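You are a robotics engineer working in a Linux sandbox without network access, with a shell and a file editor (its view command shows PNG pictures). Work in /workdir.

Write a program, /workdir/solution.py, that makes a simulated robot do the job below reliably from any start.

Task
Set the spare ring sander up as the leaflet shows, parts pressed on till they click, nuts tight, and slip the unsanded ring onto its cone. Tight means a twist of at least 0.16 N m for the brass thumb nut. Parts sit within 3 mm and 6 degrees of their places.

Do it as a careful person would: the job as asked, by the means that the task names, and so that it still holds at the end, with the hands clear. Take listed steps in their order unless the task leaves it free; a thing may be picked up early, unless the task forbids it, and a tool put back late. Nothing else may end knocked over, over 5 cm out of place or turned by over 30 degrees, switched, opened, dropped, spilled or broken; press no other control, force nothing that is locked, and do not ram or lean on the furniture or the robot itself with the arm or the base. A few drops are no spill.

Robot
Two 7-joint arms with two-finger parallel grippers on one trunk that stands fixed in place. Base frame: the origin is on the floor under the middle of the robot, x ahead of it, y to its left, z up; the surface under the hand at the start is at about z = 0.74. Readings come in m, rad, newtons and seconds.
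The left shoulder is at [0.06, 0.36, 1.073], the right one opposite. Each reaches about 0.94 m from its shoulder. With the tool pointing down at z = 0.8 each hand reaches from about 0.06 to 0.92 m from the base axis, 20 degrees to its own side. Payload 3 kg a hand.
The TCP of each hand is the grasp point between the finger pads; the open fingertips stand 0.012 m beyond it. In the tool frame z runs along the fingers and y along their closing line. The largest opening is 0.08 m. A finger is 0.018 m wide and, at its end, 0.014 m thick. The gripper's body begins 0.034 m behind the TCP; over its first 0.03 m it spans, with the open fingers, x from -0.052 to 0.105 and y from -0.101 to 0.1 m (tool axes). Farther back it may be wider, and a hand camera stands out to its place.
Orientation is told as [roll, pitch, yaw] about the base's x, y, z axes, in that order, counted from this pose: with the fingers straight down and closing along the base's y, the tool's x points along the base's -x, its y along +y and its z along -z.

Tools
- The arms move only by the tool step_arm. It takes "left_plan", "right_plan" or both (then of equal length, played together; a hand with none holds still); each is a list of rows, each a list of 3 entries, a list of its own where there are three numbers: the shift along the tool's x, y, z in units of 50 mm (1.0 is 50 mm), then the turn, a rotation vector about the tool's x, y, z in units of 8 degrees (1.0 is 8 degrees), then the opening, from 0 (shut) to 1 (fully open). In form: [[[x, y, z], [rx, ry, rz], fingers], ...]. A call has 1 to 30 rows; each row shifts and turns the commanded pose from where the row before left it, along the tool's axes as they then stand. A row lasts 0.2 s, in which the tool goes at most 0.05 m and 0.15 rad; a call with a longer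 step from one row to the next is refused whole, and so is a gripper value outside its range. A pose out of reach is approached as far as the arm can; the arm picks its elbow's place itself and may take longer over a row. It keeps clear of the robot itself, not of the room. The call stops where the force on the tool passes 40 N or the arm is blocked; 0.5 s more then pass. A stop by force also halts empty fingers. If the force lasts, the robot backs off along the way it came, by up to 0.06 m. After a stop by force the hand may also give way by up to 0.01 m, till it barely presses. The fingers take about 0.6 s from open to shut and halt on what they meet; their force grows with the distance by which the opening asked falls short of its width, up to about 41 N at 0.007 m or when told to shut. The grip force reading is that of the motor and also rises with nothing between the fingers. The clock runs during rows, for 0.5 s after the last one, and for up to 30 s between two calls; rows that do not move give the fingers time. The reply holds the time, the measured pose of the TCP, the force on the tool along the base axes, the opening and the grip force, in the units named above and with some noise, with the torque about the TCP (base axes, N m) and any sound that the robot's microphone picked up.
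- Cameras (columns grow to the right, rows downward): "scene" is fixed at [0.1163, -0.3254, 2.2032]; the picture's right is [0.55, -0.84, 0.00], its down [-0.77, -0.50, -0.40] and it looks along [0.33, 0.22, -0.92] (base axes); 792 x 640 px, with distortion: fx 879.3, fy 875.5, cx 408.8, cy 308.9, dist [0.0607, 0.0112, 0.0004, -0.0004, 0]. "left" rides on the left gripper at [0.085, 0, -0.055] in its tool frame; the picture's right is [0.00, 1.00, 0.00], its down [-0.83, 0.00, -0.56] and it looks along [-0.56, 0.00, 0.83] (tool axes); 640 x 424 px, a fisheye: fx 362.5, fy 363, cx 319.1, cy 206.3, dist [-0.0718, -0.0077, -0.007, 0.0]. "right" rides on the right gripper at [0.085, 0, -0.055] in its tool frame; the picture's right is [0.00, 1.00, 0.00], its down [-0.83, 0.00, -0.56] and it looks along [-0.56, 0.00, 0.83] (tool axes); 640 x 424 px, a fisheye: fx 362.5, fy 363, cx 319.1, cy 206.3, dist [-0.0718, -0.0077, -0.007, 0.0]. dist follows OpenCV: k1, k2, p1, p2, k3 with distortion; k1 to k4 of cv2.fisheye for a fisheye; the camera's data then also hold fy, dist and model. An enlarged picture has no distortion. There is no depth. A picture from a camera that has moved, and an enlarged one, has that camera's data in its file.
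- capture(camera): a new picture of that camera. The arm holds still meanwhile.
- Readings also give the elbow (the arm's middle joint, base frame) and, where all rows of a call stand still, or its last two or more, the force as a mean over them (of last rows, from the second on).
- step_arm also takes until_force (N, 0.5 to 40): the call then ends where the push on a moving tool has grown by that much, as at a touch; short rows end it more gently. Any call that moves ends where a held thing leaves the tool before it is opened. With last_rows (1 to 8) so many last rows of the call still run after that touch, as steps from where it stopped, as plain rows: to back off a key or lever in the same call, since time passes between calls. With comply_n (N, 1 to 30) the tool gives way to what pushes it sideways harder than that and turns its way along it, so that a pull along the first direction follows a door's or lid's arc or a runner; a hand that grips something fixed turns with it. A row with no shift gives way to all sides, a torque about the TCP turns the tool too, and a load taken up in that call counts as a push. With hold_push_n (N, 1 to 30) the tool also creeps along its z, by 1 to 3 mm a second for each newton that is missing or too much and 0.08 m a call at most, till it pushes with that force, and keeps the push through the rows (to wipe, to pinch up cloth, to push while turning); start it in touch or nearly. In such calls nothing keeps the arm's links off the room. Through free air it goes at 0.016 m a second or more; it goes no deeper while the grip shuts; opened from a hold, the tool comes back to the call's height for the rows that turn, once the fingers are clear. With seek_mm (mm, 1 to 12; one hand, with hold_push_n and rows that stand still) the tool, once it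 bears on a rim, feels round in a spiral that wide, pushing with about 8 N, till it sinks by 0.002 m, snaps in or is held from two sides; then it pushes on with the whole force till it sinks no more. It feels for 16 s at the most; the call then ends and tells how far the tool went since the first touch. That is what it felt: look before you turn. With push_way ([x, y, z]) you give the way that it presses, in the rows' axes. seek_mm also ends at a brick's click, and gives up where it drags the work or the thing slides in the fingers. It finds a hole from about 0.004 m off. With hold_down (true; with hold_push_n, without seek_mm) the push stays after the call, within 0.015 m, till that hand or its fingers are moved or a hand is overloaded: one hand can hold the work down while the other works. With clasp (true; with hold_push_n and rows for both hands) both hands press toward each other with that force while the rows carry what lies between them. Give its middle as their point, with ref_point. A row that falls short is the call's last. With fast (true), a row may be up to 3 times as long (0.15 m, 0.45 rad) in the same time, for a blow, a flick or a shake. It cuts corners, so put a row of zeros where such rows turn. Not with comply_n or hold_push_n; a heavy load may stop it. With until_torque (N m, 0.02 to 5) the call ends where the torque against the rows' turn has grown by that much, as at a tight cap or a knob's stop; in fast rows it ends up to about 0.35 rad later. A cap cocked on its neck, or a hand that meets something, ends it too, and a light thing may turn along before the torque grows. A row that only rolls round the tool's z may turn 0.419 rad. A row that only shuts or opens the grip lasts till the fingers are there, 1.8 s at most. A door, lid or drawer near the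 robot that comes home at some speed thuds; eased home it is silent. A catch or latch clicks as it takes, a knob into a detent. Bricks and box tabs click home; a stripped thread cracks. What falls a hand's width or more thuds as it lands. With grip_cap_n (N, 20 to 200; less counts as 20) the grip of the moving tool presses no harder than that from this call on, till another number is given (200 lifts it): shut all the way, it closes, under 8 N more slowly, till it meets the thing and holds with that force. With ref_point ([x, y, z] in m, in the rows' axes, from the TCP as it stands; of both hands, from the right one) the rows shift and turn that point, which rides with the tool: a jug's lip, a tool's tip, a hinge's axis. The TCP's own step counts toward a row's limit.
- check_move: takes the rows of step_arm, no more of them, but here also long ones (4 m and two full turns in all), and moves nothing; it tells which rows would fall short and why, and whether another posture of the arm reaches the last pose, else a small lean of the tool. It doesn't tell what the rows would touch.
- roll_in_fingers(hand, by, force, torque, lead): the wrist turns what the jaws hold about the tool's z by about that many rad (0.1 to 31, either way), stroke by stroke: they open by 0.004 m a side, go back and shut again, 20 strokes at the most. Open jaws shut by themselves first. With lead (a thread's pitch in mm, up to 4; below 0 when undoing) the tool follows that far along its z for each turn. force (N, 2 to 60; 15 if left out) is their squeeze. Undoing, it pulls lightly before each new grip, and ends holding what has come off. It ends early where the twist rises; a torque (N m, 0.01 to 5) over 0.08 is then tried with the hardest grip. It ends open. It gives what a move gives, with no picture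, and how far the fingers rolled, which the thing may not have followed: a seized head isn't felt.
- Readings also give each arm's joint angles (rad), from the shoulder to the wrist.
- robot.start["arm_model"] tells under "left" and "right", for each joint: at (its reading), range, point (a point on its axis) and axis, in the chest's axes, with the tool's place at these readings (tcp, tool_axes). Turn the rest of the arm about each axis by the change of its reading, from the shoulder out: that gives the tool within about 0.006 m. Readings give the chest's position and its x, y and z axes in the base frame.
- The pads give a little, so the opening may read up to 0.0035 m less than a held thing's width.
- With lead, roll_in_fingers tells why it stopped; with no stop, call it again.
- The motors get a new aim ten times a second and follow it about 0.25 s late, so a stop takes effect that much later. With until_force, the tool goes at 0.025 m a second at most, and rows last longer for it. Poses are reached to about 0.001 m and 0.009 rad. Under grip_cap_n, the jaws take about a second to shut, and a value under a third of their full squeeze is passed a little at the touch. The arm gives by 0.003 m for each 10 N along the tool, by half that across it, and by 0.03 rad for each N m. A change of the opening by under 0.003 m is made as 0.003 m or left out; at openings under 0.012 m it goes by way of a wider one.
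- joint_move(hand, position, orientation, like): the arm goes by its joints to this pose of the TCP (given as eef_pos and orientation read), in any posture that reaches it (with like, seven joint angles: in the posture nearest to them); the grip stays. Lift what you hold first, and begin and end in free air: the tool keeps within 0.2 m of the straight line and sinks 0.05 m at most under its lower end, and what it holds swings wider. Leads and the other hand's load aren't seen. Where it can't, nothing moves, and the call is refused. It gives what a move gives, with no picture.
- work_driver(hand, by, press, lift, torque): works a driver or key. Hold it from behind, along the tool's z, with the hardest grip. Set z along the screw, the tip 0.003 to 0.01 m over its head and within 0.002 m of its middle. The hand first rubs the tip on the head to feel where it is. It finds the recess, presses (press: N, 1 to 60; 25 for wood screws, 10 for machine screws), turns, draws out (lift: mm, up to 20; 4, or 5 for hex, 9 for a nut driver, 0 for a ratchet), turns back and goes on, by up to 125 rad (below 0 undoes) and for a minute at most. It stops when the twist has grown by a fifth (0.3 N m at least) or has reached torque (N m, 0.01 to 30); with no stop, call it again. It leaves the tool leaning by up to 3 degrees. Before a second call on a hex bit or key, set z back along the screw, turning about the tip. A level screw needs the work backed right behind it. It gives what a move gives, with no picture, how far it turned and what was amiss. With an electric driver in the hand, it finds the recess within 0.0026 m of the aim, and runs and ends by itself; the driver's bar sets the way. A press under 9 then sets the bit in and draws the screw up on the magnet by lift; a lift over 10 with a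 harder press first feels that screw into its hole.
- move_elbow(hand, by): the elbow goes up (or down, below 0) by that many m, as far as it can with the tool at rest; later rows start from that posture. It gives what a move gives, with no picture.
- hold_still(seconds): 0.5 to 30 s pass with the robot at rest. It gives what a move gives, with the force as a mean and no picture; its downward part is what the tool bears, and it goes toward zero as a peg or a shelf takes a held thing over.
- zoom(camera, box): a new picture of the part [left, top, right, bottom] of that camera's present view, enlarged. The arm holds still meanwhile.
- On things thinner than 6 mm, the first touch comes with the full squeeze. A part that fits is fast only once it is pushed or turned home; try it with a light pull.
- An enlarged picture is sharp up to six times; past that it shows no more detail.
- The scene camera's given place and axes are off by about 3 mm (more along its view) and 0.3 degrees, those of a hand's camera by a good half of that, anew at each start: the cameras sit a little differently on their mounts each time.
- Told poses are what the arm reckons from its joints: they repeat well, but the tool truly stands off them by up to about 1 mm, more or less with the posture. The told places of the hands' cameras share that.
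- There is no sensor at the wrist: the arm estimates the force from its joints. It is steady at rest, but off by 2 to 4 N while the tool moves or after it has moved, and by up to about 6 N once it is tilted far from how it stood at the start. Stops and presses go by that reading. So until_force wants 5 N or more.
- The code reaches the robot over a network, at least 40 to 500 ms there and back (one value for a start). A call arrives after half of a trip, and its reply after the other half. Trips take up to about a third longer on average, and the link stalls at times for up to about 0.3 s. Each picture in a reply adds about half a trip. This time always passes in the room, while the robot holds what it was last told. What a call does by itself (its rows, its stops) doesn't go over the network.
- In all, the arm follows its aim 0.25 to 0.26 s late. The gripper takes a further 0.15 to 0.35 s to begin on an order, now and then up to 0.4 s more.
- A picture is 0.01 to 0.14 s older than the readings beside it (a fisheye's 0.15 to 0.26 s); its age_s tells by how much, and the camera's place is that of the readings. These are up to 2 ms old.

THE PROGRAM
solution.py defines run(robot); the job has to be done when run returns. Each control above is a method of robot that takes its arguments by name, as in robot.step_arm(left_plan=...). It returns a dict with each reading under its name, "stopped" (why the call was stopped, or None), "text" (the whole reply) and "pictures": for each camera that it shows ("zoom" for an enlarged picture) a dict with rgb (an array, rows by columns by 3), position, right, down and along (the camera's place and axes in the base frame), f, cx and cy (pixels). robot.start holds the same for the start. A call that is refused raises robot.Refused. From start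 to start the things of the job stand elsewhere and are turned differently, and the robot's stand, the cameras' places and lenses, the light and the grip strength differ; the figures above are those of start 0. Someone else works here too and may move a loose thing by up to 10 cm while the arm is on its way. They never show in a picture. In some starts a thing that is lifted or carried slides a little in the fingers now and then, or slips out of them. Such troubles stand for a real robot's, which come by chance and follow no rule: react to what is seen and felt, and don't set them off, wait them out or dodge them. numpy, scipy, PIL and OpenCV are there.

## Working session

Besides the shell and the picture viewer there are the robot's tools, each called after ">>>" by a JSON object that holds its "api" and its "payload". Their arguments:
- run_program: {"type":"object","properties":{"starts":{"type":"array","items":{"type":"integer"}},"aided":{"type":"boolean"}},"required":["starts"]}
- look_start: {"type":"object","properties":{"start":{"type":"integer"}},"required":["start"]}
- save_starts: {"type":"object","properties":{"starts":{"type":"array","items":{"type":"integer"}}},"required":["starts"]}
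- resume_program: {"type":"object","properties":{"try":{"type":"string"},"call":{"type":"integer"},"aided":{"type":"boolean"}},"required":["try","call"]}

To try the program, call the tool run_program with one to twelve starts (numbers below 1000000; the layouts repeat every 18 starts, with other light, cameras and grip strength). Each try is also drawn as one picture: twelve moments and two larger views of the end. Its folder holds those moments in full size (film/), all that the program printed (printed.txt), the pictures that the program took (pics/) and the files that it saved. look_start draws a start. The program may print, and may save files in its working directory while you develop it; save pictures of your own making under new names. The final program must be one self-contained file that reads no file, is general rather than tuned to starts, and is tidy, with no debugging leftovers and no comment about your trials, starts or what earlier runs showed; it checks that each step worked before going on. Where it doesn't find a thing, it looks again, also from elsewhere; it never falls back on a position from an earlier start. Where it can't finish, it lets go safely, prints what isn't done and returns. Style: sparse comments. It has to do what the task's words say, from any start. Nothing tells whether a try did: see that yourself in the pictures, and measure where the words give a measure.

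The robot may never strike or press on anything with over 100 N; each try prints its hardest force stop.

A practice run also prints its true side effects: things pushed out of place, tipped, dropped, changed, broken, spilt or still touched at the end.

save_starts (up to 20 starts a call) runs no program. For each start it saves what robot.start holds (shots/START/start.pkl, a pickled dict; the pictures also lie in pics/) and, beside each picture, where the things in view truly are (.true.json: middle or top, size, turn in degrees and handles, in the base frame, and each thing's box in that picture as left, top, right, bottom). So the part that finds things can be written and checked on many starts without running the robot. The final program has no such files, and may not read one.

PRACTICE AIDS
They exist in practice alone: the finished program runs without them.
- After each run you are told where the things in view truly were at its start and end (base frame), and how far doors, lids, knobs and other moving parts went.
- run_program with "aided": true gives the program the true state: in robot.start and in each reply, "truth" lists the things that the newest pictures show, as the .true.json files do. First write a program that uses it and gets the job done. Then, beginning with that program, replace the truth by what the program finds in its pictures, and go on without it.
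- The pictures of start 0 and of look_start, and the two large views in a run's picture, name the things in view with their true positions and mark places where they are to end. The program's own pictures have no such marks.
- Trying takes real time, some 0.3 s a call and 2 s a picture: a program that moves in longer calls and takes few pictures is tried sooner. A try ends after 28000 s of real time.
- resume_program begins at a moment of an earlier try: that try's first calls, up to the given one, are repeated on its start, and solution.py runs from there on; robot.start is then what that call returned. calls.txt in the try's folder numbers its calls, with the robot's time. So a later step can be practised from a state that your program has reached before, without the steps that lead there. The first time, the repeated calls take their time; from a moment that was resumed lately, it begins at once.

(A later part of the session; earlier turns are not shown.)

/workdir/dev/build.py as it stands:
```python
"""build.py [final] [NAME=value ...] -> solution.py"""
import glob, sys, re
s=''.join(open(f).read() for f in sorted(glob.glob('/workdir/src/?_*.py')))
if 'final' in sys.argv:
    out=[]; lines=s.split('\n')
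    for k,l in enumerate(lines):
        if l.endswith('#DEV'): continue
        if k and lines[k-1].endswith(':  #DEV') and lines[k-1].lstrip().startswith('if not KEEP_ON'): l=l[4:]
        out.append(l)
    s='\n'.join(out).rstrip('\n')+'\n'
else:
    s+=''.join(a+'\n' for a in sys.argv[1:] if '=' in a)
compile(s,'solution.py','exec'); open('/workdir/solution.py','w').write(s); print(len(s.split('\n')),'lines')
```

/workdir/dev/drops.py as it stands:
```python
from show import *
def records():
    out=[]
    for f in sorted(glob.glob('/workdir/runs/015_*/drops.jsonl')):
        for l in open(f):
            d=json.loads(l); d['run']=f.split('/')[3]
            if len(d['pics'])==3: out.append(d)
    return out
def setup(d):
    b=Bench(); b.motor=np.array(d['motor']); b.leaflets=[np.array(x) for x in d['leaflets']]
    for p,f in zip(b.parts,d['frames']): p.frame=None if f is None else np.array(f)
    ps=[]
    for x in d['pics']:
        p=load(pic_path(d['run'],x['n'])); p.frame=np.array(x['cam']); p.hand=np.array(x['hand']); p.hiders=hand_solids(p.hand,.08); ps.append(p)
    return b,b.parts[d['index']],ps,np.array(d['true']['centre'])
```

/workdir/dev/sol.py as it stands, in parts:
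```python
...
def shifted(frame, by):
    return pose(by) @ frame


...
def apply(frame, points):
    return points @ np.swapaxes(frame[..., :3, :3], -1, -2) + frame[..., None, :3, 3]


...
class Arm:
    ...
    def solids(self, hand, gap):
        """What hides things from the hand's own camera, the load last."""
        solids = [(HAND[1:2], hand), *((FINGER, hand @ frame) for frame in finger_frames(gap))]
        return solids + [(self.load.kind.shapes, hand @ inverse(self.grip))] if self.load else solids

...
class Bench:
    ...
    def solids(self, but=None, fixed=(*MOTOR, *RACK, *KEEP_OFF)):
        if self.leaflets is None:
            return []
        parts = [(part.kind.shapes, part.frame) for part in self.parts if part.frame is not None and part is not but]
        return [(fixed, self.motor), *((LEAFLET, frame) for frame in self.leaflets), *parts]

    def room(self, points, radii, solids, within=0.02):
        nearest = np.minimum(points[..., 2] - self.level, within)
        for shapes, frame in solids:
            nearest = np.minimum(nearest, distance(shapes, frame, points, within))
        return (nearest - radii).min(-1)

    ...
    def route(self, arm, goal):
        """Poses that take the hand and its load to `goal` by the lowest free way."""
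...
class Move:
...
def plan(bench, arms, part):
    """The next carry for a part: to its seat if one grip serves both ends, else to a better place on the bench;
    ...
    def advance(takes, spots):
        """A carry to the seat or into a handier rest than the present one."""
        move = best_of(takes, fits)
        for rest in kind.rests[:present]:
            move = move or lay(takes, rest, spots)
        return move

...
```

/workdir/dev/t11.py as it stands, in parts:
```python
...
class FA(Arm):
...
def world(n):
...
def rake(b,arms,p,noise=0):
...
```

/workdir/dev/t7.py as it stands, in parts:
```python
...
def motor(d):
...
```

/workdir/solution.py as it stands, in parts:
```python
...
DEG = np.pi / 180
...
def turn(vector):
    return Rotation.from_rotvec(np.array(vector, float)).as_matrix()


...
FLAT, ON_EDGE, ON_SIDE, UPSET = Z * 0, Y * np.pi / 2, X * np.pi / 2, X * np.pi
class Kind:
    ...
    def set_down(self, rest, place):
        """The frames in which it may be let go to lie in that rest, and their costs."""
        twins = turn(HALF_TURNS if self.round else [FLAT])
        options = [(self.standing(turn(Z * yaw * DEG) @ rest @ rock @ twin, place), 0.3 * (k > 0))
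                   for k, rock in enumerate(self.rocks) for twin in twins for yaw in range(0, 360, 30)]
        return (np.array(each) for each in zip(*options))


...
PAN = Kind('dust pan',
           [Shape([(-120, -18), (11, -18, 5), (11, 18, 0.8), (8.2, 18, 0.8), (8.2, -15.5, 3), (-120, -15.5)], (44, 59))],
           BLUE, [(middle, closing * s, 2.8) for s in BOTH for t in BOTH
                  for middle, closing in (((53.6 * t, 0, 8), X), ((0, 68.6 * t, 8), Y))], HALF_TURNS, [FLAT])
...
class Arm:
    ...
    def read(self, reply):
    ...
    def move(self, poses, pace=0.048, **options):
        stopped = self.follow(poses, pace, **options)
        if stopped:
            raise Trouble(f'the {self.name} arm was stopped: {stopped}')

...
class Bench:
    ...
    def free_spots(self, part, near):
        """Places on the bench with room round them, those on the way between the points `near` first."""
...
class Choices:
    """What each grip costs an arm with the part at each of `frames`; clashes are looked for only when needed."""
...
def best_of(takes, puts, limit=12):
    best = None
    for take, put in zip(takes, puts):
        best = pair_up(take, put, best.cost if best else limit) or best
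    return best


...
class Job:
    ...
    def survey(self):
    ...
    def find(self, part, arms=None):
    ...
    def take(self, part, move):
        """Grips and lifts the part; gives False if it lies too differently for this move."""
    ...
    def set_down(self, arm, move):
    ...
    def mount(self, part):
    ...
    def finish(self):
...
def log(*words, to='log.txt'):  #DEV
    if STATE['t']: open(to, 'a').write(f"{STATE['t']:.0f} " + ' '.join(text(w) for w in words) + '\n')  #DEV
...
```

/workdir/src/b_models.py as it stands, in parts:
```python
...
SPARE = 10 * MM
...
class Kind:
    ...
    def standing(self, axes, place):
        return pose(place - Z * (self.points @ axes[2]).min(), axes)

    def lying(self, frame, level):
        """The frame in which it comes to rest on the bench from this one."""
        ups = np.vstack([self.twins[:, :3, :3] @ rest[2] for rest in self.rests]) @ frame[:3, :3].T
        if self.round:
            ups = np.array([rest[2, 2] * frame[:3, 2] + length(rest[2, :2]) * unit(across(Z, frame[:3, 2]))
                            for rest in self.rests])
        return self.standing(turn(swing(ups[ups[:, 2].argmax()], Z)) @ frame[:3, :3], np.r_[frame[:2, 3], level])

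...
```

```bash
cd /workdir/dev; export OMP_NUM_THREADS=1 OPENBLAS_NUM_THREADS=1; cat > x5.py <<'E'


def upset(job, part, spot_no):
    bench, kind = job.bench, part.kind
    for angle in (85, 150):
        for _ in range(3):
            takes = [Choices(bench, arm, part, part.frame @ kind.twins) for arm in job.arms]
            spots = bench.free_spots(part, [part.frame[:3, 3], bench.motor[:3, 3]]); move = None
            for place in spots[spot_no:] + spots[:spot_no]:
                frames, costs = kind.set_down(turn(Y * angle * DEG), place)
                if move := best_of(takes, [Choices(bench, t.arm, part, frames, extra=costs[:, None] + np.where(t.best < np.inf, 0, np.inf)) for t in takes]): break
            if not move: log('NO UPSET'); return
            log('== upset', angle, np.arccos(move.frame[2, 2]) / DEG)
            if job.take(part, move):
                job.set_down(move.arm, move); break
    log('UPSET DONE', part.frame[2, :3])
    part.hint, part.frame = part.frame[:3, 3], None
def run(robot):
    job = Job(robot); job.survey()
    for k, part in enumerate(job.bench.parts[:4]):
        if k >= 2:
            try: upset(job, part, k - 2)
            except Trouble as e: log('TROUBLE upset', e)
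        job.mount(part)
    job.finish()
    print([p.done for p in job.bench.parts[:4]])
E
cat mock.py | head -40; cd /workdir; python dev/build.py "KEEP_ON=False" "LIMIT=3000" 'SKIP=["tighten"]'; cat dev/x5.py >> solution.py; cd dev; time timeout 500 python mock.py 7 | tail -5
```

```text
"""kinematic smoke test: no physics, no pictures"""
from t11 import *
import sol
class Mock:
    class Refused(Exception): pass
    def __init__(s,n):
        s.p={'left':pose((.63,.25,1.08),DOWN),'right':pose((.56,-.24,1.12),DOWN)}; s.op={'left':.08,'right':.08}; s.t=0; s.calls=0; s.pics=0; s.rolls=0
        s.lens=json.load(open('/workdir/start0/pics/000_left.json'))
        s.start=s.reply(); s.start['pictures']={k:s.pic(k) for k in s.p}
    def pic(s,k):
        c=s.p[k]@CAMERA; return dict(s.lens,rgb=np.full((424,640,3),90,np.uint8),position=c[:3,3],right=c[:3,0],down=c[:3,1],along=c[:3,2])
    def reply(s,stopped=None,text=''):
        r=dict(time_s=s.t,stopped=stopped,text=text); s.calls+=1
        for k,p in s.p.items():
            r.update({k+'_eef_pos':p[:3,3].copy(),k+'_orientation':Rotation.from_matrix(p[:3,:3]@DOWN).as_euler('xyz'),k+'_opening':s.op[k],k+'_ft_force':[0.,0,0],k+'_joint angles':[0.]*7,k+'_elbow':np.zeros(3)})
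        return r
    def step_arm(s,left_plan=None,right_plan=None,**o):
        k,rows=('left',left_plan) if left_plan else ('right',right_plan); json.dumps([rows,o]); assert 0<len(rows)<=30
        for d,w,g in rows:
            assert length(d)<=1 and length(w)*8*DEG<=.15 and 0<=g<=1
            s.p[k]=s.p[k]@pose(np.array(d)*.05,turn(np.array(w)*8*DEG)); s.t+=.2
            if g*.08>s.op[k] or not s.held(k): s.op[k]=g*.08 if g or 'grip_cap_n' not in o else s.op[k]-SPARE/2
        s.t+=.7
        return s.reply(text='heard: snap' if sys._getframe(2).f_code.co_name=='push' and RANDOM.random()<.4 else '')
    def joint_move(s,hand,position,orientation,like): s.p[hand]=pose(position,DOWN); s.t+=4; return s.reply()
    def held(s,k): return any(a.name==k and a.load for a in s.job.arms)
    def capture(s,camera): s.pics+=1; return dict(text='',pictures={camera:s.pic(camera)})
    def zoom(s,camera,box): s.pics+=1; json.dumps(box); return dict(text='',pictures={'zoom':s.pic(camera)})
    def roll_in_fingers(s,hand,**o): s.rolls+=1; s.t+=55; return s.reply('the twist rose to the torque' if s.rolls%3==0 else None)
def go(n):
    os.chdir('/tmp'); 
    for f in ('log.txt','calls.log'): open(f,'w')
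    w=world(n); r=Mock(n); job=r.job=Job(r); t0=time.time()
    def loc(p,sh,f,sig,*a,**k):
        if sh is NUT.shapes and abs(f[2,3]-.954)<1e-4: f=shifted(f,-Z*.002)
        return f,.8
    sol.locate=loc; Arm.calibrate=lambda s:None
    def fm(): job.bench.place_motor(w.motor); job.bench.leaflets=list(w.leaflets); return True
    job.find_motor=fm
    def cands(part,*a):
1879 lines
7 done [1, 1, 1, 1, 1, 1, 1, 1, 1, 1, 1, 1, 1, 1] sim 929 calls 277 pics 92 cpu 61
real	1m2.961s
user	1m2.149s
sys	0m0.683s
```

View /workdir/start0/pics/000_scene.png

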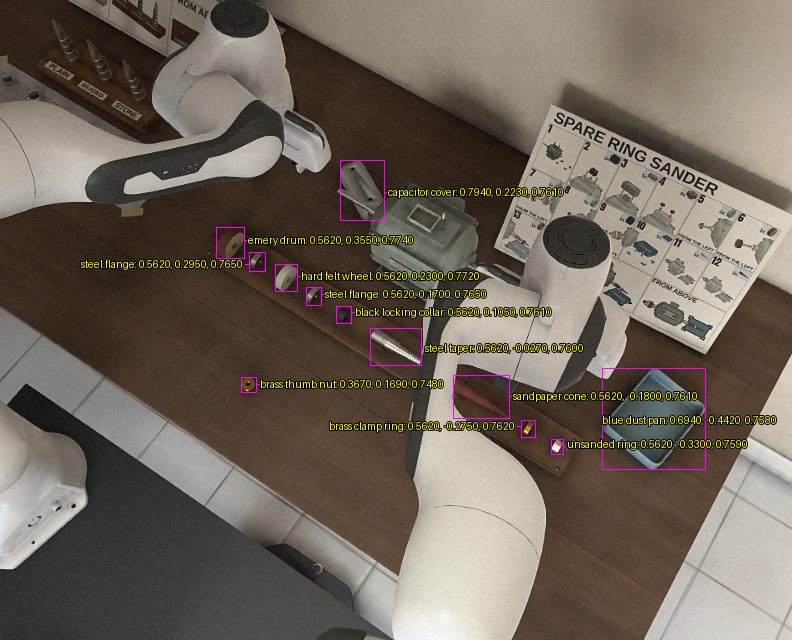

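>>> {"api": "run_program", "payload": {"starts": [0,5,6,13], "aided": true}}

```text
start 0: the program ran to its end; ended at 485 s after 205 calls; force stops 0; side effects: none; picture: runs/027_start0/film.png
truly, at the start (base frame, m): blue dust pan middle [0.694, -0.442, 0.758], turned -9.0 degrees; unsanded ring middle [0.562, -0.33, 0.759], turned 90.0 degrees; steel flange middle [0.562, 0.17, 0.765], turned -90.0 degrees; emery drum middle [0.562, 0.355, 0.774], turned -90.0 degrees; hard felt wheel middle [0.562, 0.23, 0.772], turned -90.0 degrees; steel flange middle [0.562, 0.295, 0.765], turned -90.0 degrees; capacitor cover middle [0.794, 0.223, 0.761], turned 61.0 degrees; steel taper middle [0.562, -0.027, 0.76], turned -118.0 degrees; sandpaper cone middle [0.562, -0.18, 0.761], turned 90.0 degrees; brass clamp ring middle [0.562, -0.275, 0.762], turned -180.0 degrees; black locking collar middle [0.562, 0.105, 0.761], turned 0.0 degrees; black capacitor middle [0.82, 0.389, 0.753], turned -22.0 degrees; brass thumb nut middle [0.723, 0.422, 0.748], turned 116.0 degrees; brass thumb nut middle [0.367, 0.169, 0.748], turned 14.0 degrees
truly, at the end (base frame, m): blue dust pan middle [0.694, -0.442, 0.758], turned -9.0 degrees; unsanded ring middle [0.562, -0.33, 0.759], turned 90.0 degrees; steel flange middle [0.562, 0.17, 0.765], turned -90.0 degrees; emery drum middle [0.562, 0.355, 0.774], turned -90.0 degrees; hard felt wheel middle [0.562, 0.23, 0.772], turned -90.0 degrees; steel flange middle [0.562, 0.295, 0.765], turned -90.0 degrees; capacitor cover middle [0.738, 0.051, 0.923], turned 90.0 degrees; steel taper middle [0.562, -0.027, 0.76], turned -118.0 degrees; sandpaper cone middle [0.562, -0.18, 0.761], turned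 90.0 degrees; brass clamp ring middle [0.562, -0.275, 0.762], turned -180.0 degrees; black locking collar middle [0.562, 0.105, 0.761], turned 0.0 degrees; brass thumb nut middle [0.737, 0.087, 0.958], turned 36.0 degrees; brass thumb nut middle [0.737, 0.013, 0.958], turned 179.0 degrees; large plain band middle [0.552, 0.624, 0.745], turned -50.0 degrees
[True, True, True, True]

start 5: the program ran to its end; ended at 468 s after 217 calls; force stops 0; side effects: none; picture: runs/027_start5/film.png
truly, at the start (base frame, m): blue dust pan middle [0.626, -0.516, 0.758], turned -54.0 degrees; unsanded ring middle [0.562, -0.38, 0.759], turned 90.0 degrees; steel flange middle [0.562, 0.12, 0.765], turned -90.0 degrees; emery drum middle [0.562, 0.305, 0.774], turned -90.0 degrees; hard felt wheel middle [0.562, 0.18, 0.772], turned -90.0 degrees; steel flange middle [0.562, 0.245, 0.765], turned -90.0 degrees; capacitor cover middle [0.79, 0.275, 0.761], turned 60.0 degrees; steel taper middle [0.562, -0.077, 0.76], turned -118.0 degrees; sandpaper cone middle [0.562, -0.23, 0.761], turned 90.0 degrees; brass clamp ring middle [0.562, -0.325, 0.762], turned -180.0 degrees; black locking collar middle [0.562, 0.055, 0.761], turned 0.0 degrees; black capacitor middle [0.773, 0.436, 0.753], turned -154.0 degrees; brass thumb nut middle [0.634, 0.275, 0.748], turned 13.0 degrees; brass thumb nut middle [0.693, 0.329, 0.748], turned 163.0 degrees
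truly, at the end (base frame, m): blue dust pan middle [0.626, -0.516, 0.758], turned -54.0 degrees; unsanded ring middle [0.562, -0.38, 0.759], turned 90.0 degrees; steel flange middle [0.562, 0.12, 0.765], turned -90.0 degrees; emery drum middle [0.562, 0.305, 0.774], turned -90.0 degrees; hard felt wheel middle [0.562, 0.18, 0.772], turned -90.0 degrees; steel flange middle [0.562, 0.245, 0.765], turned -90.0 degrees; capacitor cover middle [0.737, 0.001, 0.923], turned 90.0 degrees; steel taper middle [0.562, -0.077, 0.76], turned -118.0 degrees; sandpaper cone middle [0.562, -0.23, 0.761], turned 90.0 degrees; brass clamp ring middle [0.562, -0.325, 0.762], turned -180.0 degrees; black locking collar middle [0.562, 0.055, 0.761], turned 0.0 degrees; brass thumb nut middle [0.737, 0.037, 0.958], turned -91.0 degrees; brass thumb nut middle [0.737, -0.037, 0.958], turned -176.0 degrees; large plain band middle [0.552, 0.574, 0.745], turned -50.0 degrees
thumb nut: it is not where it was
thumb nut: it is not where it was
[True, True, True, True]

start 6: the program ran to its end; ended at 620 s after 230 calls; force stops 0; side effects: none; picture: runs/027_start6/film.png
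truly, at the start (base frame, m): blue dust pan middle [0.764, -0.341, 0.758], turned -103.0 degrees; unsanded ring middle [0.612, -0.33, 0.759], turned 90.0 degrees; steel flange middle [0.612, 0.17, 0.765], turned -90.0 degrees; emery drum middle [0.612, 0.355, 0.774], turned -90.0 degrees; hard felt wheel middle [0.612, 0.23, 0.772], turned -90.0 degrees; steel flange middle [0.612, 0.295, 0.765], turned -90.0 degrees; capacitor cover middle [0.787, 0.269, 0.761], turned -16.0 degrees; steel taper middle [0.612, -0.027, 0.76], turned -118.0 degrees; sandpaper cone middle [0.612, -0.18, 0.761], turned 90.0 degrees; brass clamp ring middle [0.612, -0.275, 0.762], turned -180.0 degrees; black locking collar middle [0.612, 0.105, 0.761], turned 0.0 degrees; black capacitor middle [0.682, 0.21, 0.753], turned -3.0 degrees; brass thumb nut middle [0.498, 0.316, 0.748], turned -90.0 degrees; brass thumb nut middle [0.628, 0.446, 0.748], turned 107.0 degrees
truly, at the end (base frame, m): blue dust pan middle [0.764, -0.341, 0.758], turned -103.0 degrees; unsanded ring middle [0.612, -0.33, 0.759], turned 90.0 degrees; steel flange middle [0.612, 0.17, 0.765], turned -90.0 degrees; emery drum middle [0.612, 0.355, 0.774], turned -90.0 degrees; hard felt wheel middle [0.612, 0.23, 0.772], turned -90.0 degrees; steel flange middle [0.612, 0.295, 0.765], turned -90.0 degrees; capacitor cover middle [0.788, 0.051, 0.923], turned -90.0 degrees; steel taper middle [0.612, -0.027, 0.76], turned -118.0 degrees; sandpaper cone middle [0.612, -0.18, 0.761], turned 90.0 degrees; brass clamp ring middle [0.612, -0.275, 0.762], turned -180.0 degrees; black locking collar middle [0.612, 0.105, 0.761], turned 0.0 degrees; brass thumb nut middle [0.787, 0.013, 0.958], turned 43.0 degrees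; brass thumb nut middle [0.787, 0.087, 0.958], turned 124.0 degrees
thumb nut: it is not where it was
[True, True, True, True]

start 13: the program ran to its end; ended at 549 s after 223 calls; force stops 0; side effects: none; picture: runs/027_start13/film.png
truly, at the start (base frame, m): blue dust pan middle [0.727, -0.54, 0.758], turned -100.0 degrees; unsanded ring middle [0.562, -0.43, 0.759], turned 90.0 degrees; steel flange middle [0.562, 0.07, 0.765], turned -90.0 degrees; emery drum middle [0.562, 0.255, 0.774], turned -90.0 degrees; hard felt wheel middle [0.562, 0.13, 0.772], turned -90.0 degrees; steel flange middle [0.562, 0.195, 0.765], turned -90.0 degrees; capacitor cover middle [0.848, 0.163, 0.761], turned 14.0 degrees; steel taper middle [0.562, -0.127, 0.76], turned -118.0 degrees; sandpaper cone middle [0.562, -0.28, 0.761], turned 90.0 degrees; brass clamp ring middle [0.562, -0.375, 0.762], turned -180.0 degrees; black locking collar middle [0.562, 0.005, 0.761], turned 0.0 degrees; black capacitor middle [0.822, 0.244, 0.753], turned 38.0 degrees; brass thumb nut middle [0.841, 0.328, 0.748], turned 74.0 degrees; brass thumb nut middle [0.707, 0.076, 0.748], turned -70.0 degrees
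truly, at the end (base frame, m): blue dust pan middle [0.727, -0.54, 0.758], turned -100.0 degrees; unsanded ring middle [0.562, -0.43, 0.759], turned 90.0 degrees; steel flange middle [0.562, 0.07, 0.765], turned -90.0 degrees; emery drum middle [0.562, 0.255, 0.774], turned -90.0 degrees; hard felt wheel middle [0.562, 0.13, 0.772], turned -90.0 degrees; steel flange middle [0.562, 0.195, 0.765], turned -90.0 degrees; capacitor cover middle [0.738, -0.049, 0.923], turned -89.0 degrees; steel taper middle [0.562, -0.127, 0.76], turned -118.0 degrees; sandpaper cone middle [0.562, -0.28, 0.761], turned 90.0 degrees; brass clamp ring middle [0.562, -0.375, 0.762], turned -180.0 degrees; black locking collar middle [0.562, 0.005, 0.761], turned 0.0 degrees; brass thumb nut middle [0.737, -0.087, 0.958], turned -171.0 degrees; brass thumb nut middle [0.737, -0.013, 0.958], turned 176.0 degrees; large plain band middle [0.552, 0.524, 0.745], turned -50.0 degrees; medium plain band middle [0.554, 0.593, 0.745], turned -46.0 degrees; largest beaded band middle [0.554, 0.666, 0.747], turned -111.0 degrees
[True, True, True, True]
```

```bash
cd /workdir/runs; for s in 0 5 6 13; do echo "--$s"; sed -n '/== upset/,$p' 027_start$s/log.txt | grep -E "==|UPSET|TROUBLE|identify|HEARD|STOPPED|^[0-9]+ in |felt|slid|proud" | cut -c1-125 | grep -v "== upset\|== find"; done
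```

```text
--0
338 TROUBLE upset it is not where it was
347 identify [686.5 335.3 750.9] share 0.92 [685.4 335.0 748.1] up [0.00 -0.00 1.00]
347 == carry thumb nut left 15/-0 > 0/-0 True 0.00
386 in -1.24 clicks 0
390 proud -1.04 fast False
425 TROUBLE upset it is not where it was
433 identify [422.5 29.3 756.2] share 0.96 [422.5 28.3 747.7] up [-0.00 -0.00 1.00]
433 == carry thumb nut left -36/5 > -150/5 True 0.04
474 in -1.07 clicks 0
478 proud -1.45 fast False
--5
304 NO UPSET
304 == carry thumb nut left 60/45 > -75/-45 True 2.03
321 TROUBLE thumb nut it is not where it was
328 identify [661.3 217.2 751.1] share 0.92 [660.5 218.7 748.1] up [-0.00 0.00 1.00]
328 == carry thumb nut left -176/0 > -150/-0 True 0.00
370 STOPPED stopped in row 3 (left hand): it sank and bears again, or is held from two sides; the commanded pose is now the m
370 felt -1.61 [-1.07 0.68 -1.33]
370 in -1.73 clicks 0
373 proud -2.24 fast False
401 NO UPSET
401 == carry thumb nut left 60/50 > 0/-40 True 2.07
417 TROUBLE thumb nut it is not where it was
424 identify [664.3 190.2 756.4] share 0.91 [660.8 189.1 748.8] up [-0.00 0.00 1.00]
424 == carry thumb nut left -49/-0 > -150/-0 True 0.00
457 STOPPED stopped in row 3 (left hand): it sank and bears again, or is held from two sides; the commanded pose is now the m
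457 felt -1.90 [-0.59 -0.22 -1.54]
457 in -1.77 clicks 0
461 proud -2.33 fast False
--6
400 TROUBLE upset it is not where it was
410 identify [684.6 504.1 756.3] share 0.85 [685.4 503.3 748.4] up [-0.00 0.00 1.00]
410 == carry thumb nut left 14/0 > -150/-0 True 0.00
434 TROUBLE thumb nut it is not where it was
444 identify [738.6 474.1 751.1] share 0.89 [740.7 475.4 746.9] up [0.00 -0.00 1.00]
444 == carry thumb nut left -75/-0 > -75/-0 True 0.01
489 in -1.52 clicks 0
494 proud -1.84 fast False
546 TROUBLE upset it is not where it was
555 identify [483.6 153.1 756.3] share 0.94 [481.9 150.6 747.3] up [0.00 0.00 1.00]
555 == carry thumb nut right 75/10 > 180/10 True 0.11
607 in -1.10 clicks 0
611 proud -1.37 fast False
--13
398 TROUBLE upset it is not where it was
406 identify [423.1 38.7 755.9] share 0.94 [422.4 40.2 748.1] up [-0.00 0.00 1.00]
406 == carry thumb nut right 77/5 > 0/5 True 0.02
445 in -0.98 clicks 0
448 proud -1.88 fast False
494 TROUBLE upset it is not where it was
501 identify [702.1 353.7 755.9] share 0.90 [704.1 352.9 747.4] up [-0.00 0.00 1.00]
501 == carry thumb nut left 28/-5 > -30/-5 True 0.03
539 in -0.98 clicks 0
543 proud -1.12 fast False
```

```bash
cd /workdir/runs; for s in 0 5 6 13; do echo "--$s"; grep -A9 "== upset" 027_start$s/log.txt | grep -E "upset|fit" | cut -c1-150 | head -8; done; sed -n '/== carry thumb nut left 14/,/== find/p' 027_start6/log.txt | cut -c1-170; cd ../dev; python - <<'E'
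from drops import *
for k,d in enumerate(records()):
    if 'nut' in d['name']: print(k,d['true']['tilt'],d['true']['centre'][2],end=' | ')
E
```

```text
--0
303 == upset 85 70.0
309 fit thumb nut [121] share 0.84 moved [-0.14 0.35 -0.04] [0.00 0.00 -0.00 -0.00 -0.00 -0.00] true-est [-0.38 -0.04 -0.32]
321 fit thumb nut [128] share 0.97 moved [-0.29 0.46 0.16] [-0.08 -1.00 -0.09 -0.00 -0.00 -0.00] true-est [-0.28 0.59 0.38]
331 == upset 150 135.0
338 fit thumb nut [134] share 0.18 moved [-1.16 0.95 0.01] [0.00 0.00 1.16 0.00 0.00 0.00] true-est [-10.3 -5.32 -3.46]
338 TROUBLE upset it is not where it was
347 fit thumb nut [138 140] share 0.92 moved [0.43 0.21 0.45] [-0.70 -0.29 -0.23 0.00 -0.00 -0.00] true-est [-0.39 0.09 -0.13]
347 fit thumb nut [138 140] share 0.90 moved [0.43 1.91 -0.60] [13.6 2.88 0.05 -0.00 0.00 -0.00] true-est [-0.40 0.12 -0.07]
--5
271 == upset 85 70.0
278 fit thumb nut [127] share 0.97 moved [0.11 0.80 -0.24] [0.00 0.00 0.00 -0.00 -0.00 -0.01] true-est [-1.61 0.28 -0.21]
295 fit thumb nut [135] share 0.83 moved [-0.34 -0.47 1.32] [0.38 0.37 -0.04 -0.00 0.00 -0.01] true-est [-0.57 0.32 0.29]
315 fit STUDS [141 143] share 0.62 moved [1.56 -0.28 -0.59] [0.00 0.00 -0.25 0.00 0.01 -0.00] at [737.9 -0.04 739.4] -0.23
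373 == upset 85 70.0
379 fit thumb nut [175] share 0.94 moved [0.21 0.28 -0.06] [0.00 0.00 -0.00 0.00 0.00 -0.01] true-est [-1.29 0.14 0.32]
392 fit thumb nut [182] share 0.83 moved [-0.48 -0.45 -0.51] [-0.14 -0.22 0.19 -0.00 0.01 -0.00] true-est [-0.38 -0.25 1.40]
411 fit STUDS [188 190] share 0.64 moved [1.66 -0.80 0.80] [0.00 0.00 0.08 -0.01 0.00 0.00] at [738.0 -0.56 740.7] 0.10
--6
364 == upset 85 70.0
371 fit thumb nut [132] share 0.96 moved [-1.15 0.42 -0.22] [0.00 0.00 -0.00 -0.00 -0.00 -0.01] true-est [-0.19 -0.34 0.45]
385 fit thumb nut [139] share 0.89 moved [-0.19 0.33 0.11] [-0.13 0.18 -0.06 -0.00 0.00 -0.00] true-est [-0.41 0.09 0.61]
396 == upset 150 135.0
400 fit thumb nut [145] share 0.31 moved [-3.31 1.06 -0.05] [0.00 0.00 -1.31 0.00 -0.00 0.00] true-est [1.04 10.3 -3.58]
400 TROUBLE upset it is not where it was
410 fit thumb nut [149 151] share 0.73 moved [-0.12 -0.46 0.15] [-8.89 2.23 0.24 -0.01 0.00 -0.00] true-est [-0.60 -1.81 -0.99]
410 fit thumb nut [149 151] share 0.84 moved [0.50 0.72 -1.08] [0.11 0.21 -1.17 0.01 -0.00 -0.00] true-est [-0.36 -1.27 -0.50]
--13
352 == upset 85 70.0
370 fit thumb nut [137] share 0.97 moved [1.27 -0.39 0.08] [0.00 0.00 -0.00 0.00 0.00 -0.00] true-est [-0.64 0.58 0.94]
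383 fit thumb nut [144] share 0.96 moved [1.11 0.01 0.15] [-0.04 -0.67 -0.04 0.00 0.00 0.00] true-est [-0.11 0.36 1.08]
394 == upset 150 143.0
398 fit thumb nut [151] share 0.24 moved [-4.24 4.00 0.03] [0.00 0.00 -0.59 0.00 0.00 -0.00] true-est [-1.42 6.54 -3.25]
398 TROUBLE upset it is not where it was
406 fit thumb nut [155 157] share 0.93 moved [0.77 0.43 0.73] [0.32 -0.12 0.10 -0.00 -0.00 -0.00] true-est [-0.37 0.79 -0.17]
406 fit thumb nut [155 157] share 0.89 moved [1.28 0.47 -0.38] [0.54 -12.1 0.28 0.00 -0.00 -0.00] true-est [-0.03 0.75 -0.06]
410 == carry thumb nut left 14/0 > -150/-0 True 0.00
425 fit STUDS [153 155] share 0.72 moved [1.18 0.52 0.47] [0.00 0.00 0.02 0.00 0.01 0.00] at [787.8 50.6 740.3] -0.07
434 fit thumb nut [157] share 0.08 moved [2.22 0.15 0.03] [0.00 0.00 -0.00 -0.00 -0.00 0.00] true-est [52.4 -26.4 -0.44]
434 TROUBLE thumb nut it is not where it was
434 == find thumb nut
2 0 0.748 | 12 90 0.752 | 22 44 0.75 | 30 90 0.752 | 36 90 0.752 | 46 44 0.75 | 47 180 0.748 | 58 180 0.748 | 71 0 0.748 | 72 44 0.75 | 84 0 0.748 | 85 0 0.748 | 
```

```bash
cd /workdir/dev; export OMP_NUM_THREADS=1 OPENBLAS_NUM_THREADS=1; python - <<'E'
s=open('x5.py').read()
s=s.replace("for angle in (85, 150):","for angle in (45, 97, 160):").replace("                if move := best_of","                keep = costs == 0; frames, costs = frames[keep], costs[keep]\n                if move := best_of")
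s=s.replace("""    for k, part in enumerate(job.bench.parts[:4]):
        if k >= 2:
            try: upset(job, part, k - 2)
            except Trouble as e: log('TROUBLE upset', e)
        job.mount(part)
""","""    for lost in sorted(job.bench.parts, key=lambda each: each.kind is not PAN):
        if lost.frame is None: job.find(lost)
    for k, part in enumerate(job.bench.parts[2:4]):
        try: upset(job, part, k)
        except Trouble as e: log('TROUBLE upset', e)
        job.mount(part)
""")
open('x5.py','w').write(s)
E
cd /workdir; python dev/build.py "KEEP_ON=False" "LIMIT=2400" 'SKIP=["tighten"]'; cat dev/x5.py >> solution.py; python -m py_compile solution.py; tail -28 solution.py | head -12
```

```text
1879 lines


def upset(job, part, spot_no):
    bench, kind = job.bench, part.kind
    for angle in (45, 97, 160):
        for _ in range(3):
            takes = [Choices(bench, arm, part, part.frame @ kind.twins) for arm in job.arms]
            spots = bench.free_spots(part, [part.frame[:3, 3], bench.motor[:3, 3]]); move = None
            for place in spots[spot_no:] + spots[:spot_no]:
                frames, costs = kind.set_down(turn(Y * angle * DEG), place)
                keep = costs == 0; frames, costs = frames[keep], costs[keep]
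                if move := best_of(takes, [Choices(bench, t.arm, part, frames, extra=costs[:, None] + np.where(t.best < np.inf, 0, np.inf)) for t in takes]): break
```

>>> {"api": "run_program", "payload": {"starts": [0,5,6,7], "aided": true}}

```text
start 0: the program ran to its end; ended at 393 s after 162 calls; force stops 0; side effects: none; picture: runs/028_start0/film.png
truly, at the start (base frame, m): blue dust pan middle [0.694, -0.442, 0.758], turned -9.0 degrees; unsanded ring middle [0.562, -0.33, 0.759], turned 90.0 degrees; steel flange middle [0.562, 0.17, 0.765], turned -90.0 degrees; emery drum middle [0.562, 0.355, 0.774], turned -90.0 degrees; hard felt wheel middle [0.562, 0.23, 0.772], turned -90.0 degrees; steel flange middle [0.562, 0.295, 0.765], turned -90.0 degrees; capacitor cover middle [0.794, 0.223, 0.761], turned 61.0 degrees; steel taper middle [0.562, -0.027, 0.76], turned -118.0 degrees; sandpaper cone middle [0.562, -0.18, 0.761], turned 90.0 degrees; brass clamp ring middle [0.562, -0.275, 0.762], turned -180.0 degrees; black locking collar middle [0.562, 0.105, 0.761], turned 0.0 degrees; black capacitor middle [0.82, 0.389, 0.753], turned -22.0 degrees; brass thumb nut middle [0.723, 0.422, 0.748], turned 116.0 degrees; brass thumb nut middle [0.367, 0.169, 0.748], turned 14.0 degrees
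truly, at the end (base frame, m): blue dust pan middle [0.694, -0.442, 0.758], turned -9.0 degrees; unsanded ring middle [0.562, -0.33, 0.759], turned 90.0 degrees; steel flange middle [0.562, 0.17, 0.765], turned -90.0 degrees; emery drum middle [0.562, 0.355, 0.774], turned -90.0 degrees; hard felt wheel middle [0.562, 0.23, 0.772], turned -90.0 degrees; steel flange middle [0.562, 0.295, 0.765], turned -90.0 degrees; capacitor cover middle [0.794, 0.223, 0.761], turned 61.0 degrees; steel taper middle [0.562, -0.027, 0.76], turned -118.0 degrees; sandpaper cone middle [0.562, -0.18, 0.761], turned 90.0 degrees; brass clamp ring middle [0.562, -0.275, 0.762], turned -180.0 degrees; black locking collar middle [0.562, 0.105, 0.761], turned 0.0 degrees; black capacitor middle [0.82, 0.389, 0.753], turned -22.0 degrees; brass thumb nut middle [0.737, 0.087, 0.958], turned -167.0 degrees; brass thumb nut middle [0.737, 0.013, 0.958], turned 2.0 degrees; large plain band middle [0.552, 0.624, 0.745], turned -50.0 degrees
[False, False, True, True]

start 5: the program ran to its end; ended at 301 s after 142 calls; force stops 0; side effects: none; picture: runs/028_start5/film.png
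truly, at the start (base frame, m): blue dust pan middle [0.626, -0.516, 0.758], turned -54.0 degrees; unsanded ring middle [0.562, -0.38, 0.759], turned 90.0 degrees; steel flange middle [0.562, 0.12, 0.765], turned -90.0 degrees; emery drum middle [0.562, 0.305, 0.774], turned -90.0 degrees; hard felt wheel middle [0.562, 0.18, 0.772], turned -90.0 degrees; steel flange middle [0.562, 0.245, 0.765], turned -90.0 degrees; capacitor cover middle [0.79, 0.275, 0.761], turned 60.0 degrees; steel taper middle [0.562, -0.077, 0.76], turned -118.0 degrees; sandpaper cone middle [0.562, -0.23, 0.761], turned 90.0 degrees; brass clamp ring middle [0.562, -0.325, 0.762], turned -180.0 degrees; black locking collar middle [0.562, 0.055, 0.761], turned 0.0 degrees; black capacitor middle [0.773, 0.436, 0.753], turned -154.0 degrees; brass thumb nut middle [0.634, 0.275, 0.748], turned 13.0 degrees; brass thumb nut middle [0.693, 0.329, 0.748], turned 163.0 degrees
truly, at the end (base frame, m): blue dust pan middle [0.626, -0.516, 0.758], turned -54.0 degrees; unsanded ring middle [0.562, -0.38, 0.759], turned 90.0 degrees; steel flange middle [0.562, 0.12, 0.765], turned -90.0 degrees; emery drum middle [0.562, 0.305, 0.774], turned -90.0 degrees; hard felt wheel middle [0.562, 0.18, 0.772], turned -90.0 degrees; steel flange middle [0.562, 0.245, 0.765], turned -90.0 degrees; capacitor cover middle [0.79, 0.275, 0.761], turned 60.0 degrees; steel taper middle [0.562, -0.077, 0.76], turned -118.0 degrees; sandpaper cone middle [0.562, -0.23, 0.761], turned 90.0 degrees; brass clamp ring middle [0.562, -0.325, 0.762], turned -180.0 degrees; black locking collar middle [0.562, 0.055, 0.761], turned 0.0 degrees; black capacitor middle [0.773, 0.436, 0.753], turned -154.0 degrees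; brass thumb nut middle [0.737, -0.037, 0.958], turned 86.0 degrees; brass thumb nut middle [0.737, 0.037, 0.958], turned -104.0 degrees; large plain band middle [0.552, 0.574, 0.745], turned -50.0 degrees; medium plain band middle [0.554, 0.643, 0.745], turned -46.0 degrees
[False, False, True, True]

start 6: the program ran to its end; ended at 663 s after 230 calls; force stops 0; side effects: none; picture: runs/028_start6/film.png
truly, at the start (base frame, m): blue dust pan middle [0.764, -0.341, 0.758], turned -103.0 degrees; unsanded ring middle [0.612, -0.33, 0.759], turned 90.0 degrees; steel flange middle [0.612, 0.17, 0.765], turned -90.0 degrees; emery drum middle [0.612, 0.355, 0.774], turned -90.0 degrees; hard felt wheel middle [0.612, 0.23, 0.772], turned -90.0 degrees; steel flange middle [0.612, 0.295, 0.765], turned -90.0 degrees; capacitor cover middle [0.787, 0.269, 0.761], turned -16.0 degrees; steel taper middle [0.612, -0.027, 0.76], turned -118.0 degrees; sandpaper cone middle [0.612, -0.18, 0.761], turned 90.0 degrees; brass clamp ring middle [0.612, -0.275, 0.762], turned -180.0 degrees; black locking collar middle [0.612, 0.105, 0.761], turned 0.0 degrees; black capacitor middle [0.682, 0.21, 0.753], turned -3.0 degrees; brass thumb nut middle [0.498, 0.316, 0.748], turned -90.0 degrees; brass thumb nut middle [0.628, 0.446, 0.748], turned 107.0 degrees
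truly, at the end (base frame, m): blue dust pan middle [0.764, -0.341, 0.758], turned -103.0 degrees; unsanded ring middle [0.612, -0.33, 0.759], turned 90.0 degrees; steel flange middle [0.612, 0.17, 0.765], turned -90.0 degrees; emery drum middle [0.612, 0.355, 0.774], turned -90.0 degrees; hard felt wheel middle [0.612, 0.23, 0.772], turned -90.0 degrees; steel flange middle [0.612, 0.295, 0.765], turned -90.0 degrees; capacitor cover middle [0.787, 0.269, 0.761], turned -16.0 degrees; steel taper middle [0.612, -0.027, 0.76], turned -118.0 degrees; sandpaper cone middle [0.612, -0.18, 0.761], turned 90.0 degrees; brass clamp ring middle [0.612, -0.275, 0.762], turned -180.0 degrees; black locking collar middle [0.612, 0.105, 0.761], turned 0.0 degrees; black capacitor middle [0.682, 0.21, 0.753], turned -3.0 degrees; brass thumb nut middle [0.787, 0.013, 0.958], turned 39.0 degrees; brass thumb nut middle [0.787, 0.087, 0.958], turned 131.0 degrees
thumb nut: it is not where it was
[False, False, True, True]

start 7: the program ran to its end; ended at 507 s after 216 calls; force stops 0; side effects: none; picture: runs/028_start7/film.png
truly, at the start (base frame, m): blue dust pan middle [0.651, -0.475, 0.758], turned -164.0 degrees; unsanded ring middle [0.562, -0.33, 0.759], turned 90.0 degrees; steel flange middle [0.562, 0.17, 0.765], turned -90.0 degrees; emery drum middle [0.562, 0.355, 0.774], turned -90.0 degrees; hard felt wheel middle [0.562, 0.23, 0.772], turned -90.0 degrees; steel flange middle [0.562, 0.295, 0.765], turned -90.0 degrees; capacitor cover middle [0.735, 0.466, 0.761], turned -140.0 degrees; steel taper middle [0.562, -0.027, 0.76], turned -118.0 degrees; sandpaper cone middle [0.562, -0.18, 0.761], turned 90.0 degrees; brass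 clamp ring middle [0.562, -0.275, 0.762], turned -180.0 degrees; black locking collar middle [0.562, 0.105, 0.761], turned 0.0 degrees; black capacitor middle [0.823, 0.303, 0.753], turned -154.0 degrees; brass thumb nut middle [0.738, 0.311, 0.748], turned -46.0 degrees; brass thumb nut middle [0.673, 0.182, 0.748], turned -178.0 degrees
truly, at the end (base frame, m): blue dust pan middle [0.651, -0.475, 0.758], turned -164.0 degrees; unsanded ring middle [0.562, -0.33, 0.759], turned 90.0 degrees; steel flange middle [0.562, 0.17, 0.765], turned -90.0 degrees; emery drum middle [0.562, 0.355, 0.774], turned -90.0 degrees; hard felt wheel middle [0.562, 0.23, 0.772], turned -90.0 degrees; steel flange middle [0.562, 0.295, 0.765], turned -90.0 degrees; capacitor cover middle [0.735, 0.466, 0.761], turned -140.0 degrees; steel taper middle [0.562, -0.027, 0.76], turned -118.0 degrees; sandpaper cone middle [0.562, -0.18, 0.761], turned 90.0 degrees; brass clamp ring middle [0.562, -0.275, 0.762], turned -180.0 degrees; black locking collar middle [0.562, 0.105, 0.761], turned 0.0 degrees; black capacitor middle [0.823, 0.303, 0.753], turned -154.0 degrees; brass thumb nut middle [0.737, 0.087, 0.958], turned 116.0 degrees; brass thumb nut middle [0.737, 0.013, 0.958], turned 104.0 degrees; large plain band middle [0.552, 0.624, 0.745], turned -50.0 degrees
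[False, False, True, True]
```

```bash
cd /workdir/runs; for s in 0 5 6 7; do echo "--$s"; sed -n '/== upset\|NO UPSET/,$p' 028_start$s/log.txt | grep -E "==|UPSET|TROUBLE|identify|HEARD|STOPPED|^[0-9]+ in |felt|slid|proud" | cut -c1-125 | grep -v "== find"; done
```

```text
--0
137 == upset 45 45.0
177 == upset 97 97.0
184 TROUBLE upset it is not where it was
193 identify [695.5 338.2 756.1] share 0.91 [695.2 340.4 749.0] up [-0.71 0.03 0.71]
193 == carry thumb nut left 81/20/-2 > -75/-25 True 0.54
244 STOPPED stopped in row 3 (left hand): it sank and bears again, or is held from two sides; the commanded pose is now the m
244 felt -0.58 [-1.05 1.51 -0.60]
244 in -0.73 clicks 0
248 proud 0.48 fast False
248 == upset 45 45.0
291 == upset 97 97.0
318 == upset 160 160.0
330 STOPPED stopped in row 4 (left hand): the held thing left the tool; the commanded pose is now the measured one
330 TROUBLE upset it slipped out of the fingers
337 identify [431.5 158.2 756.1] share 0.89 [429.1 156.1 751.8] up [-1.00 0.00 0.00]
337 == carry thumb nut left 60/45 > -120/-45 True 1.88
382 in -0.53 clicks 0
386 proud 0.73 fast False
--5
108 == upset 45 45.0
144 == upset 97 97.0
167 NO UPSET
167 == carry thumb nut left 90/40 > -75/-50 True 1.90
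203 in -1.37 clicks 0
206 proud 0.21 fast False
206 == upset 45 45.0
237 == upset 97 97.0
264 NO UPSET
264 == carry thumb nut left 120/35 > -60/-55 True 3.06
292 in -1.27 clicks 0
295 proud 0.63 fast False
--6
148 == upset 45 45.0
194 == upset 97 97.0
230 NO UPSET
230 == carry thumb nut left -90/45 > -75/-45 True 1.87
266 in -0.89 clicks 0
271 proud -0.29 fast False
271 == upset 45 45.0
322 == upset 97 97.0
352 == upset 160 160.0
380 UPSET DONE [0.00 -0.00 -1.00]
389 identify [480.6 156.0 756.5] share 0.90 [478.0 159.1 747.1] up [0.00 -0.00 -1.00]
389 == carry thumb nut right -0/0 > 180/0 False 1.07
453 == carry thumb nut right 120/-25 > -60/50 False 4.15
493 == carry thumb nut right 120/45 > 60/-45 True 1.87
510 TROUBLE thumb nut it is not where it was
520 identify [441.6 177.0 756.5] share 0.90 [438.7 176.1 747.7] up [-0.00 -0.00 -1.00]
520 == carry thumb nut right 120/0 > 180/0 False 0.90
576 == carry thumb nut right -150/-25 > -60/50 False 4.15
619 == carry thumb nut right 120/45 > 90/-45 True 2.57
651 in 0.29 clicks 0
656 proud -0.35 fast False
--7
130 == upset 45 45.0
158 STOPPED stopped in row 12 (left hand): the held thing left the tool; the commanded pose is now the measured one
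158 TROUBLE upset it slipped out of the fingers
165 identify [686.8 354.0 756.4] share 0.93 [687.3 353.3 747.5] up [-0.00 -0.00 -1.00]
165 == carry thumb nut left 26/10 > 30/10 False 1.28
215 == carry thumb nut left -135/-25 > -60/50 False 4.15
244 == carry thumb nut left 120/45 > -75/-45 True 1.87
280 in -0.91 clicks 0
284 proud -0.28 fast False
284 == upset 45 45.0
311 == upset 97 97.0
341 == upset 160 160.0
364 UPSET DONE [0.00 -0.00 -1.00]
371 identify [431.8 75.0 751.1] share 0.86 [430.1 72.4 747.6] up [0.00 0.00 -1.00]
371 == carry thumb nut left -30/10 > -60/10 False 1.16
423 == carry thumb nut left -150/-25 > -120/50 False 4.15
457 == carry thumb nut left 60/45 > -120/-45 True 1.87
473 == carry thumb nut left 59/45 > -120/-45 True 1.87
497 in 0.83 clicks 0
501 proud 0.92 fast False
```

```bash
cd /workdir/dev; export OMP_NUM_THREADS=1 OPENBLAS_NUM_THREADS=1
cat > t59.py <<'E'
from t11 import *
import t11
from multiprocessing import Pool
def case(k):
    rng=np.random.default_rng(k); n=k%18; b=world(n); i=[0,0,1,2,3,0,2][k%7]
    for j,p in enumerate(b.parts[:i]): p.frame=b.motor@p.seat.frame; p.placed=True
    p=b.parts[i]; home=p.frame[:3,3] if p.frame is not None else b.motor[:3,3]+(0,.3,0); p.frame=None
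    for _ in range(500):
        pl=home+(b.motor[:3,3]-home)*rng.random()+rng.normal(size=3)*.04; pl[2]=b.level
        r=rng.integers(len(p.kind.rests)); f=p.kind.standing(turn(Z*rng.uniform(0,6.28))@p.kind.rests[r],pl)
        if b.room(apply(f,p.kind.points)+Z*.003,0,b.solids())>.001: break
    p.frame=f; return b,p,f'{k}:L{n} {p.kind.name.split()[-1][:5]} r{r} {np.round((f-b.motor)[:2,3]*1000)}'
def one(k):
    b,p,s=case(k); arms=[FA(1),FA(-1)]; t0=time.time(); ok=0
    try:
        for _ in range(8):
            m=plan(b,arms,p)
            if not m: s+=' rake'+str(t11.rake(b,arms,p,0).count('@')); continue
            a=m.arm; arms.sort(key=lambda x:x is not a); s+=' c'
            a.gap=a.opening=m.width+SPARE; b.route(a,m.source[-1]); a.pose=m.source[-1]; a.load=p; a.grip=m.grip; a.opening=m.width; p.frame=None
            b.route(a,shifted(m.target[0],p.seat.way*(p.seat.depth+.014)+p.seat.aside) if m.seated else m.target[-1])
            a.load=None; a.pose=m.target[-1]; p.frame=m.frame if m.seated else p.kind.lying(m.frame,b.level)
            if m.seated: ok=1; break
        else: s+=' ENDLESS'
    except Trouble as e: s+=f' TROUBLE {e}'
    s=f'{ok} {s} [{time.time()-t0:.0f}s]'; open('/tmp/t59.txt','a').write(s+'\n'); return s
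if __name__=='__main__':
    open('/tmp/t59.txt','w')
    with Pool(2) as p: p.map(one,[int(a) for a in sys.argv[1:]] or range(140),1)
E
timeout 2400 python t59.py; wc -l /tmp/t59.txt; grep -c '^1' /tmp/t59.txt; grep '^0' /tmp/t59.txt
```

```text
Still running in the background as job /tmp/bash_jobs.1000/5818a2d25de8 (pid 2197).
```

```bash
wc -l /tmp/t59.txt; grep -c '^1' /tmp/t59.txt; grep '^0' /tmp/t59.txt; awk '$1==1{$1="";$2="";$3="";$4=""; gsub(/\[[^]]*\]/,""); print}' /tmp/t59.txt | sort | uniq -c
```

```text
133 /tmp/t59.txt
113
0 0:L0 capac r4 [ 71. 105.] rake1 TROUBLE no rake [11s]
0 9:L9 cover r1 [ 54. 489.] rake2 TROUBLE no rake [23s]
0 23:L5 cover r2 [ 67. 253.] rake1 TROUBLE no rake [25s]
0 26:L8 capac r4 [-81. 108.] rake1 TROUBLE no rake [14s]
0 28:L10 capac r2 [135.  32.] TROUBLE no rake [15s]
0 37:L1 cover r3 [94. 89.] rake6 TROUBLE no rake [45s]
0 38:L2 nut r2 [-28.  69.] TROUBLE no rake [37s]
0 44:L8 cover r2 [ 26. 212.] rake2 TROUBLE no rake [34s]
0 51:L15 cover r1 [ 15. 145.] rake3 TROUBLE no rake [35s]
0 58:L4 cover r2 [ 20. 164.] rake2 TROUBLE no rake [20s]
0 64:L10 capac r5 [86. 45.] TROUBLE no rake [14s]
0 67:L13 nut r2 [-17.  69.] TROUBLE there is no free way for the hand [37s]
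0 74:L2 nut r0 [-6. 71.] TROUBLE there is no free way for the hand [46s]
0 80:L8 nut r0 [-6. 66.] TROUBLE there is no free way for the hand [35s]
0 92:L2 capac r5 [99. 30.] TROUBLE no rake [16s]
0 93:L3 cover r3 [-73. 354.] rake1 TROUBLE no rake [43s]
0 100:L10 cover r3 [  8. 351.] rake1 TROUBLE no rake [22s]
0 121:L13 cover r2 [ 51. 213.] rake2 TROUBLE no rake [37s]
0 128:L2 cover r1 [-361.  178.] TROUBLE no rake [7s]
0 123:L15 nut r1 [19. 89.] TROUBLE there is no free way for the hand [31s]
     28      c 
     17      c c 
     10      c c c 
      1      c c c c 
     14      rake1 c 
      8      rake1 c c 
      7      rake1 c c c 
      2      rake1 c c c c 
      6      rake2 c 
     11      rake2 c c 
      6      rake2 c c c 
      2      rake2 c c c c 
      1      rake4 c 
```

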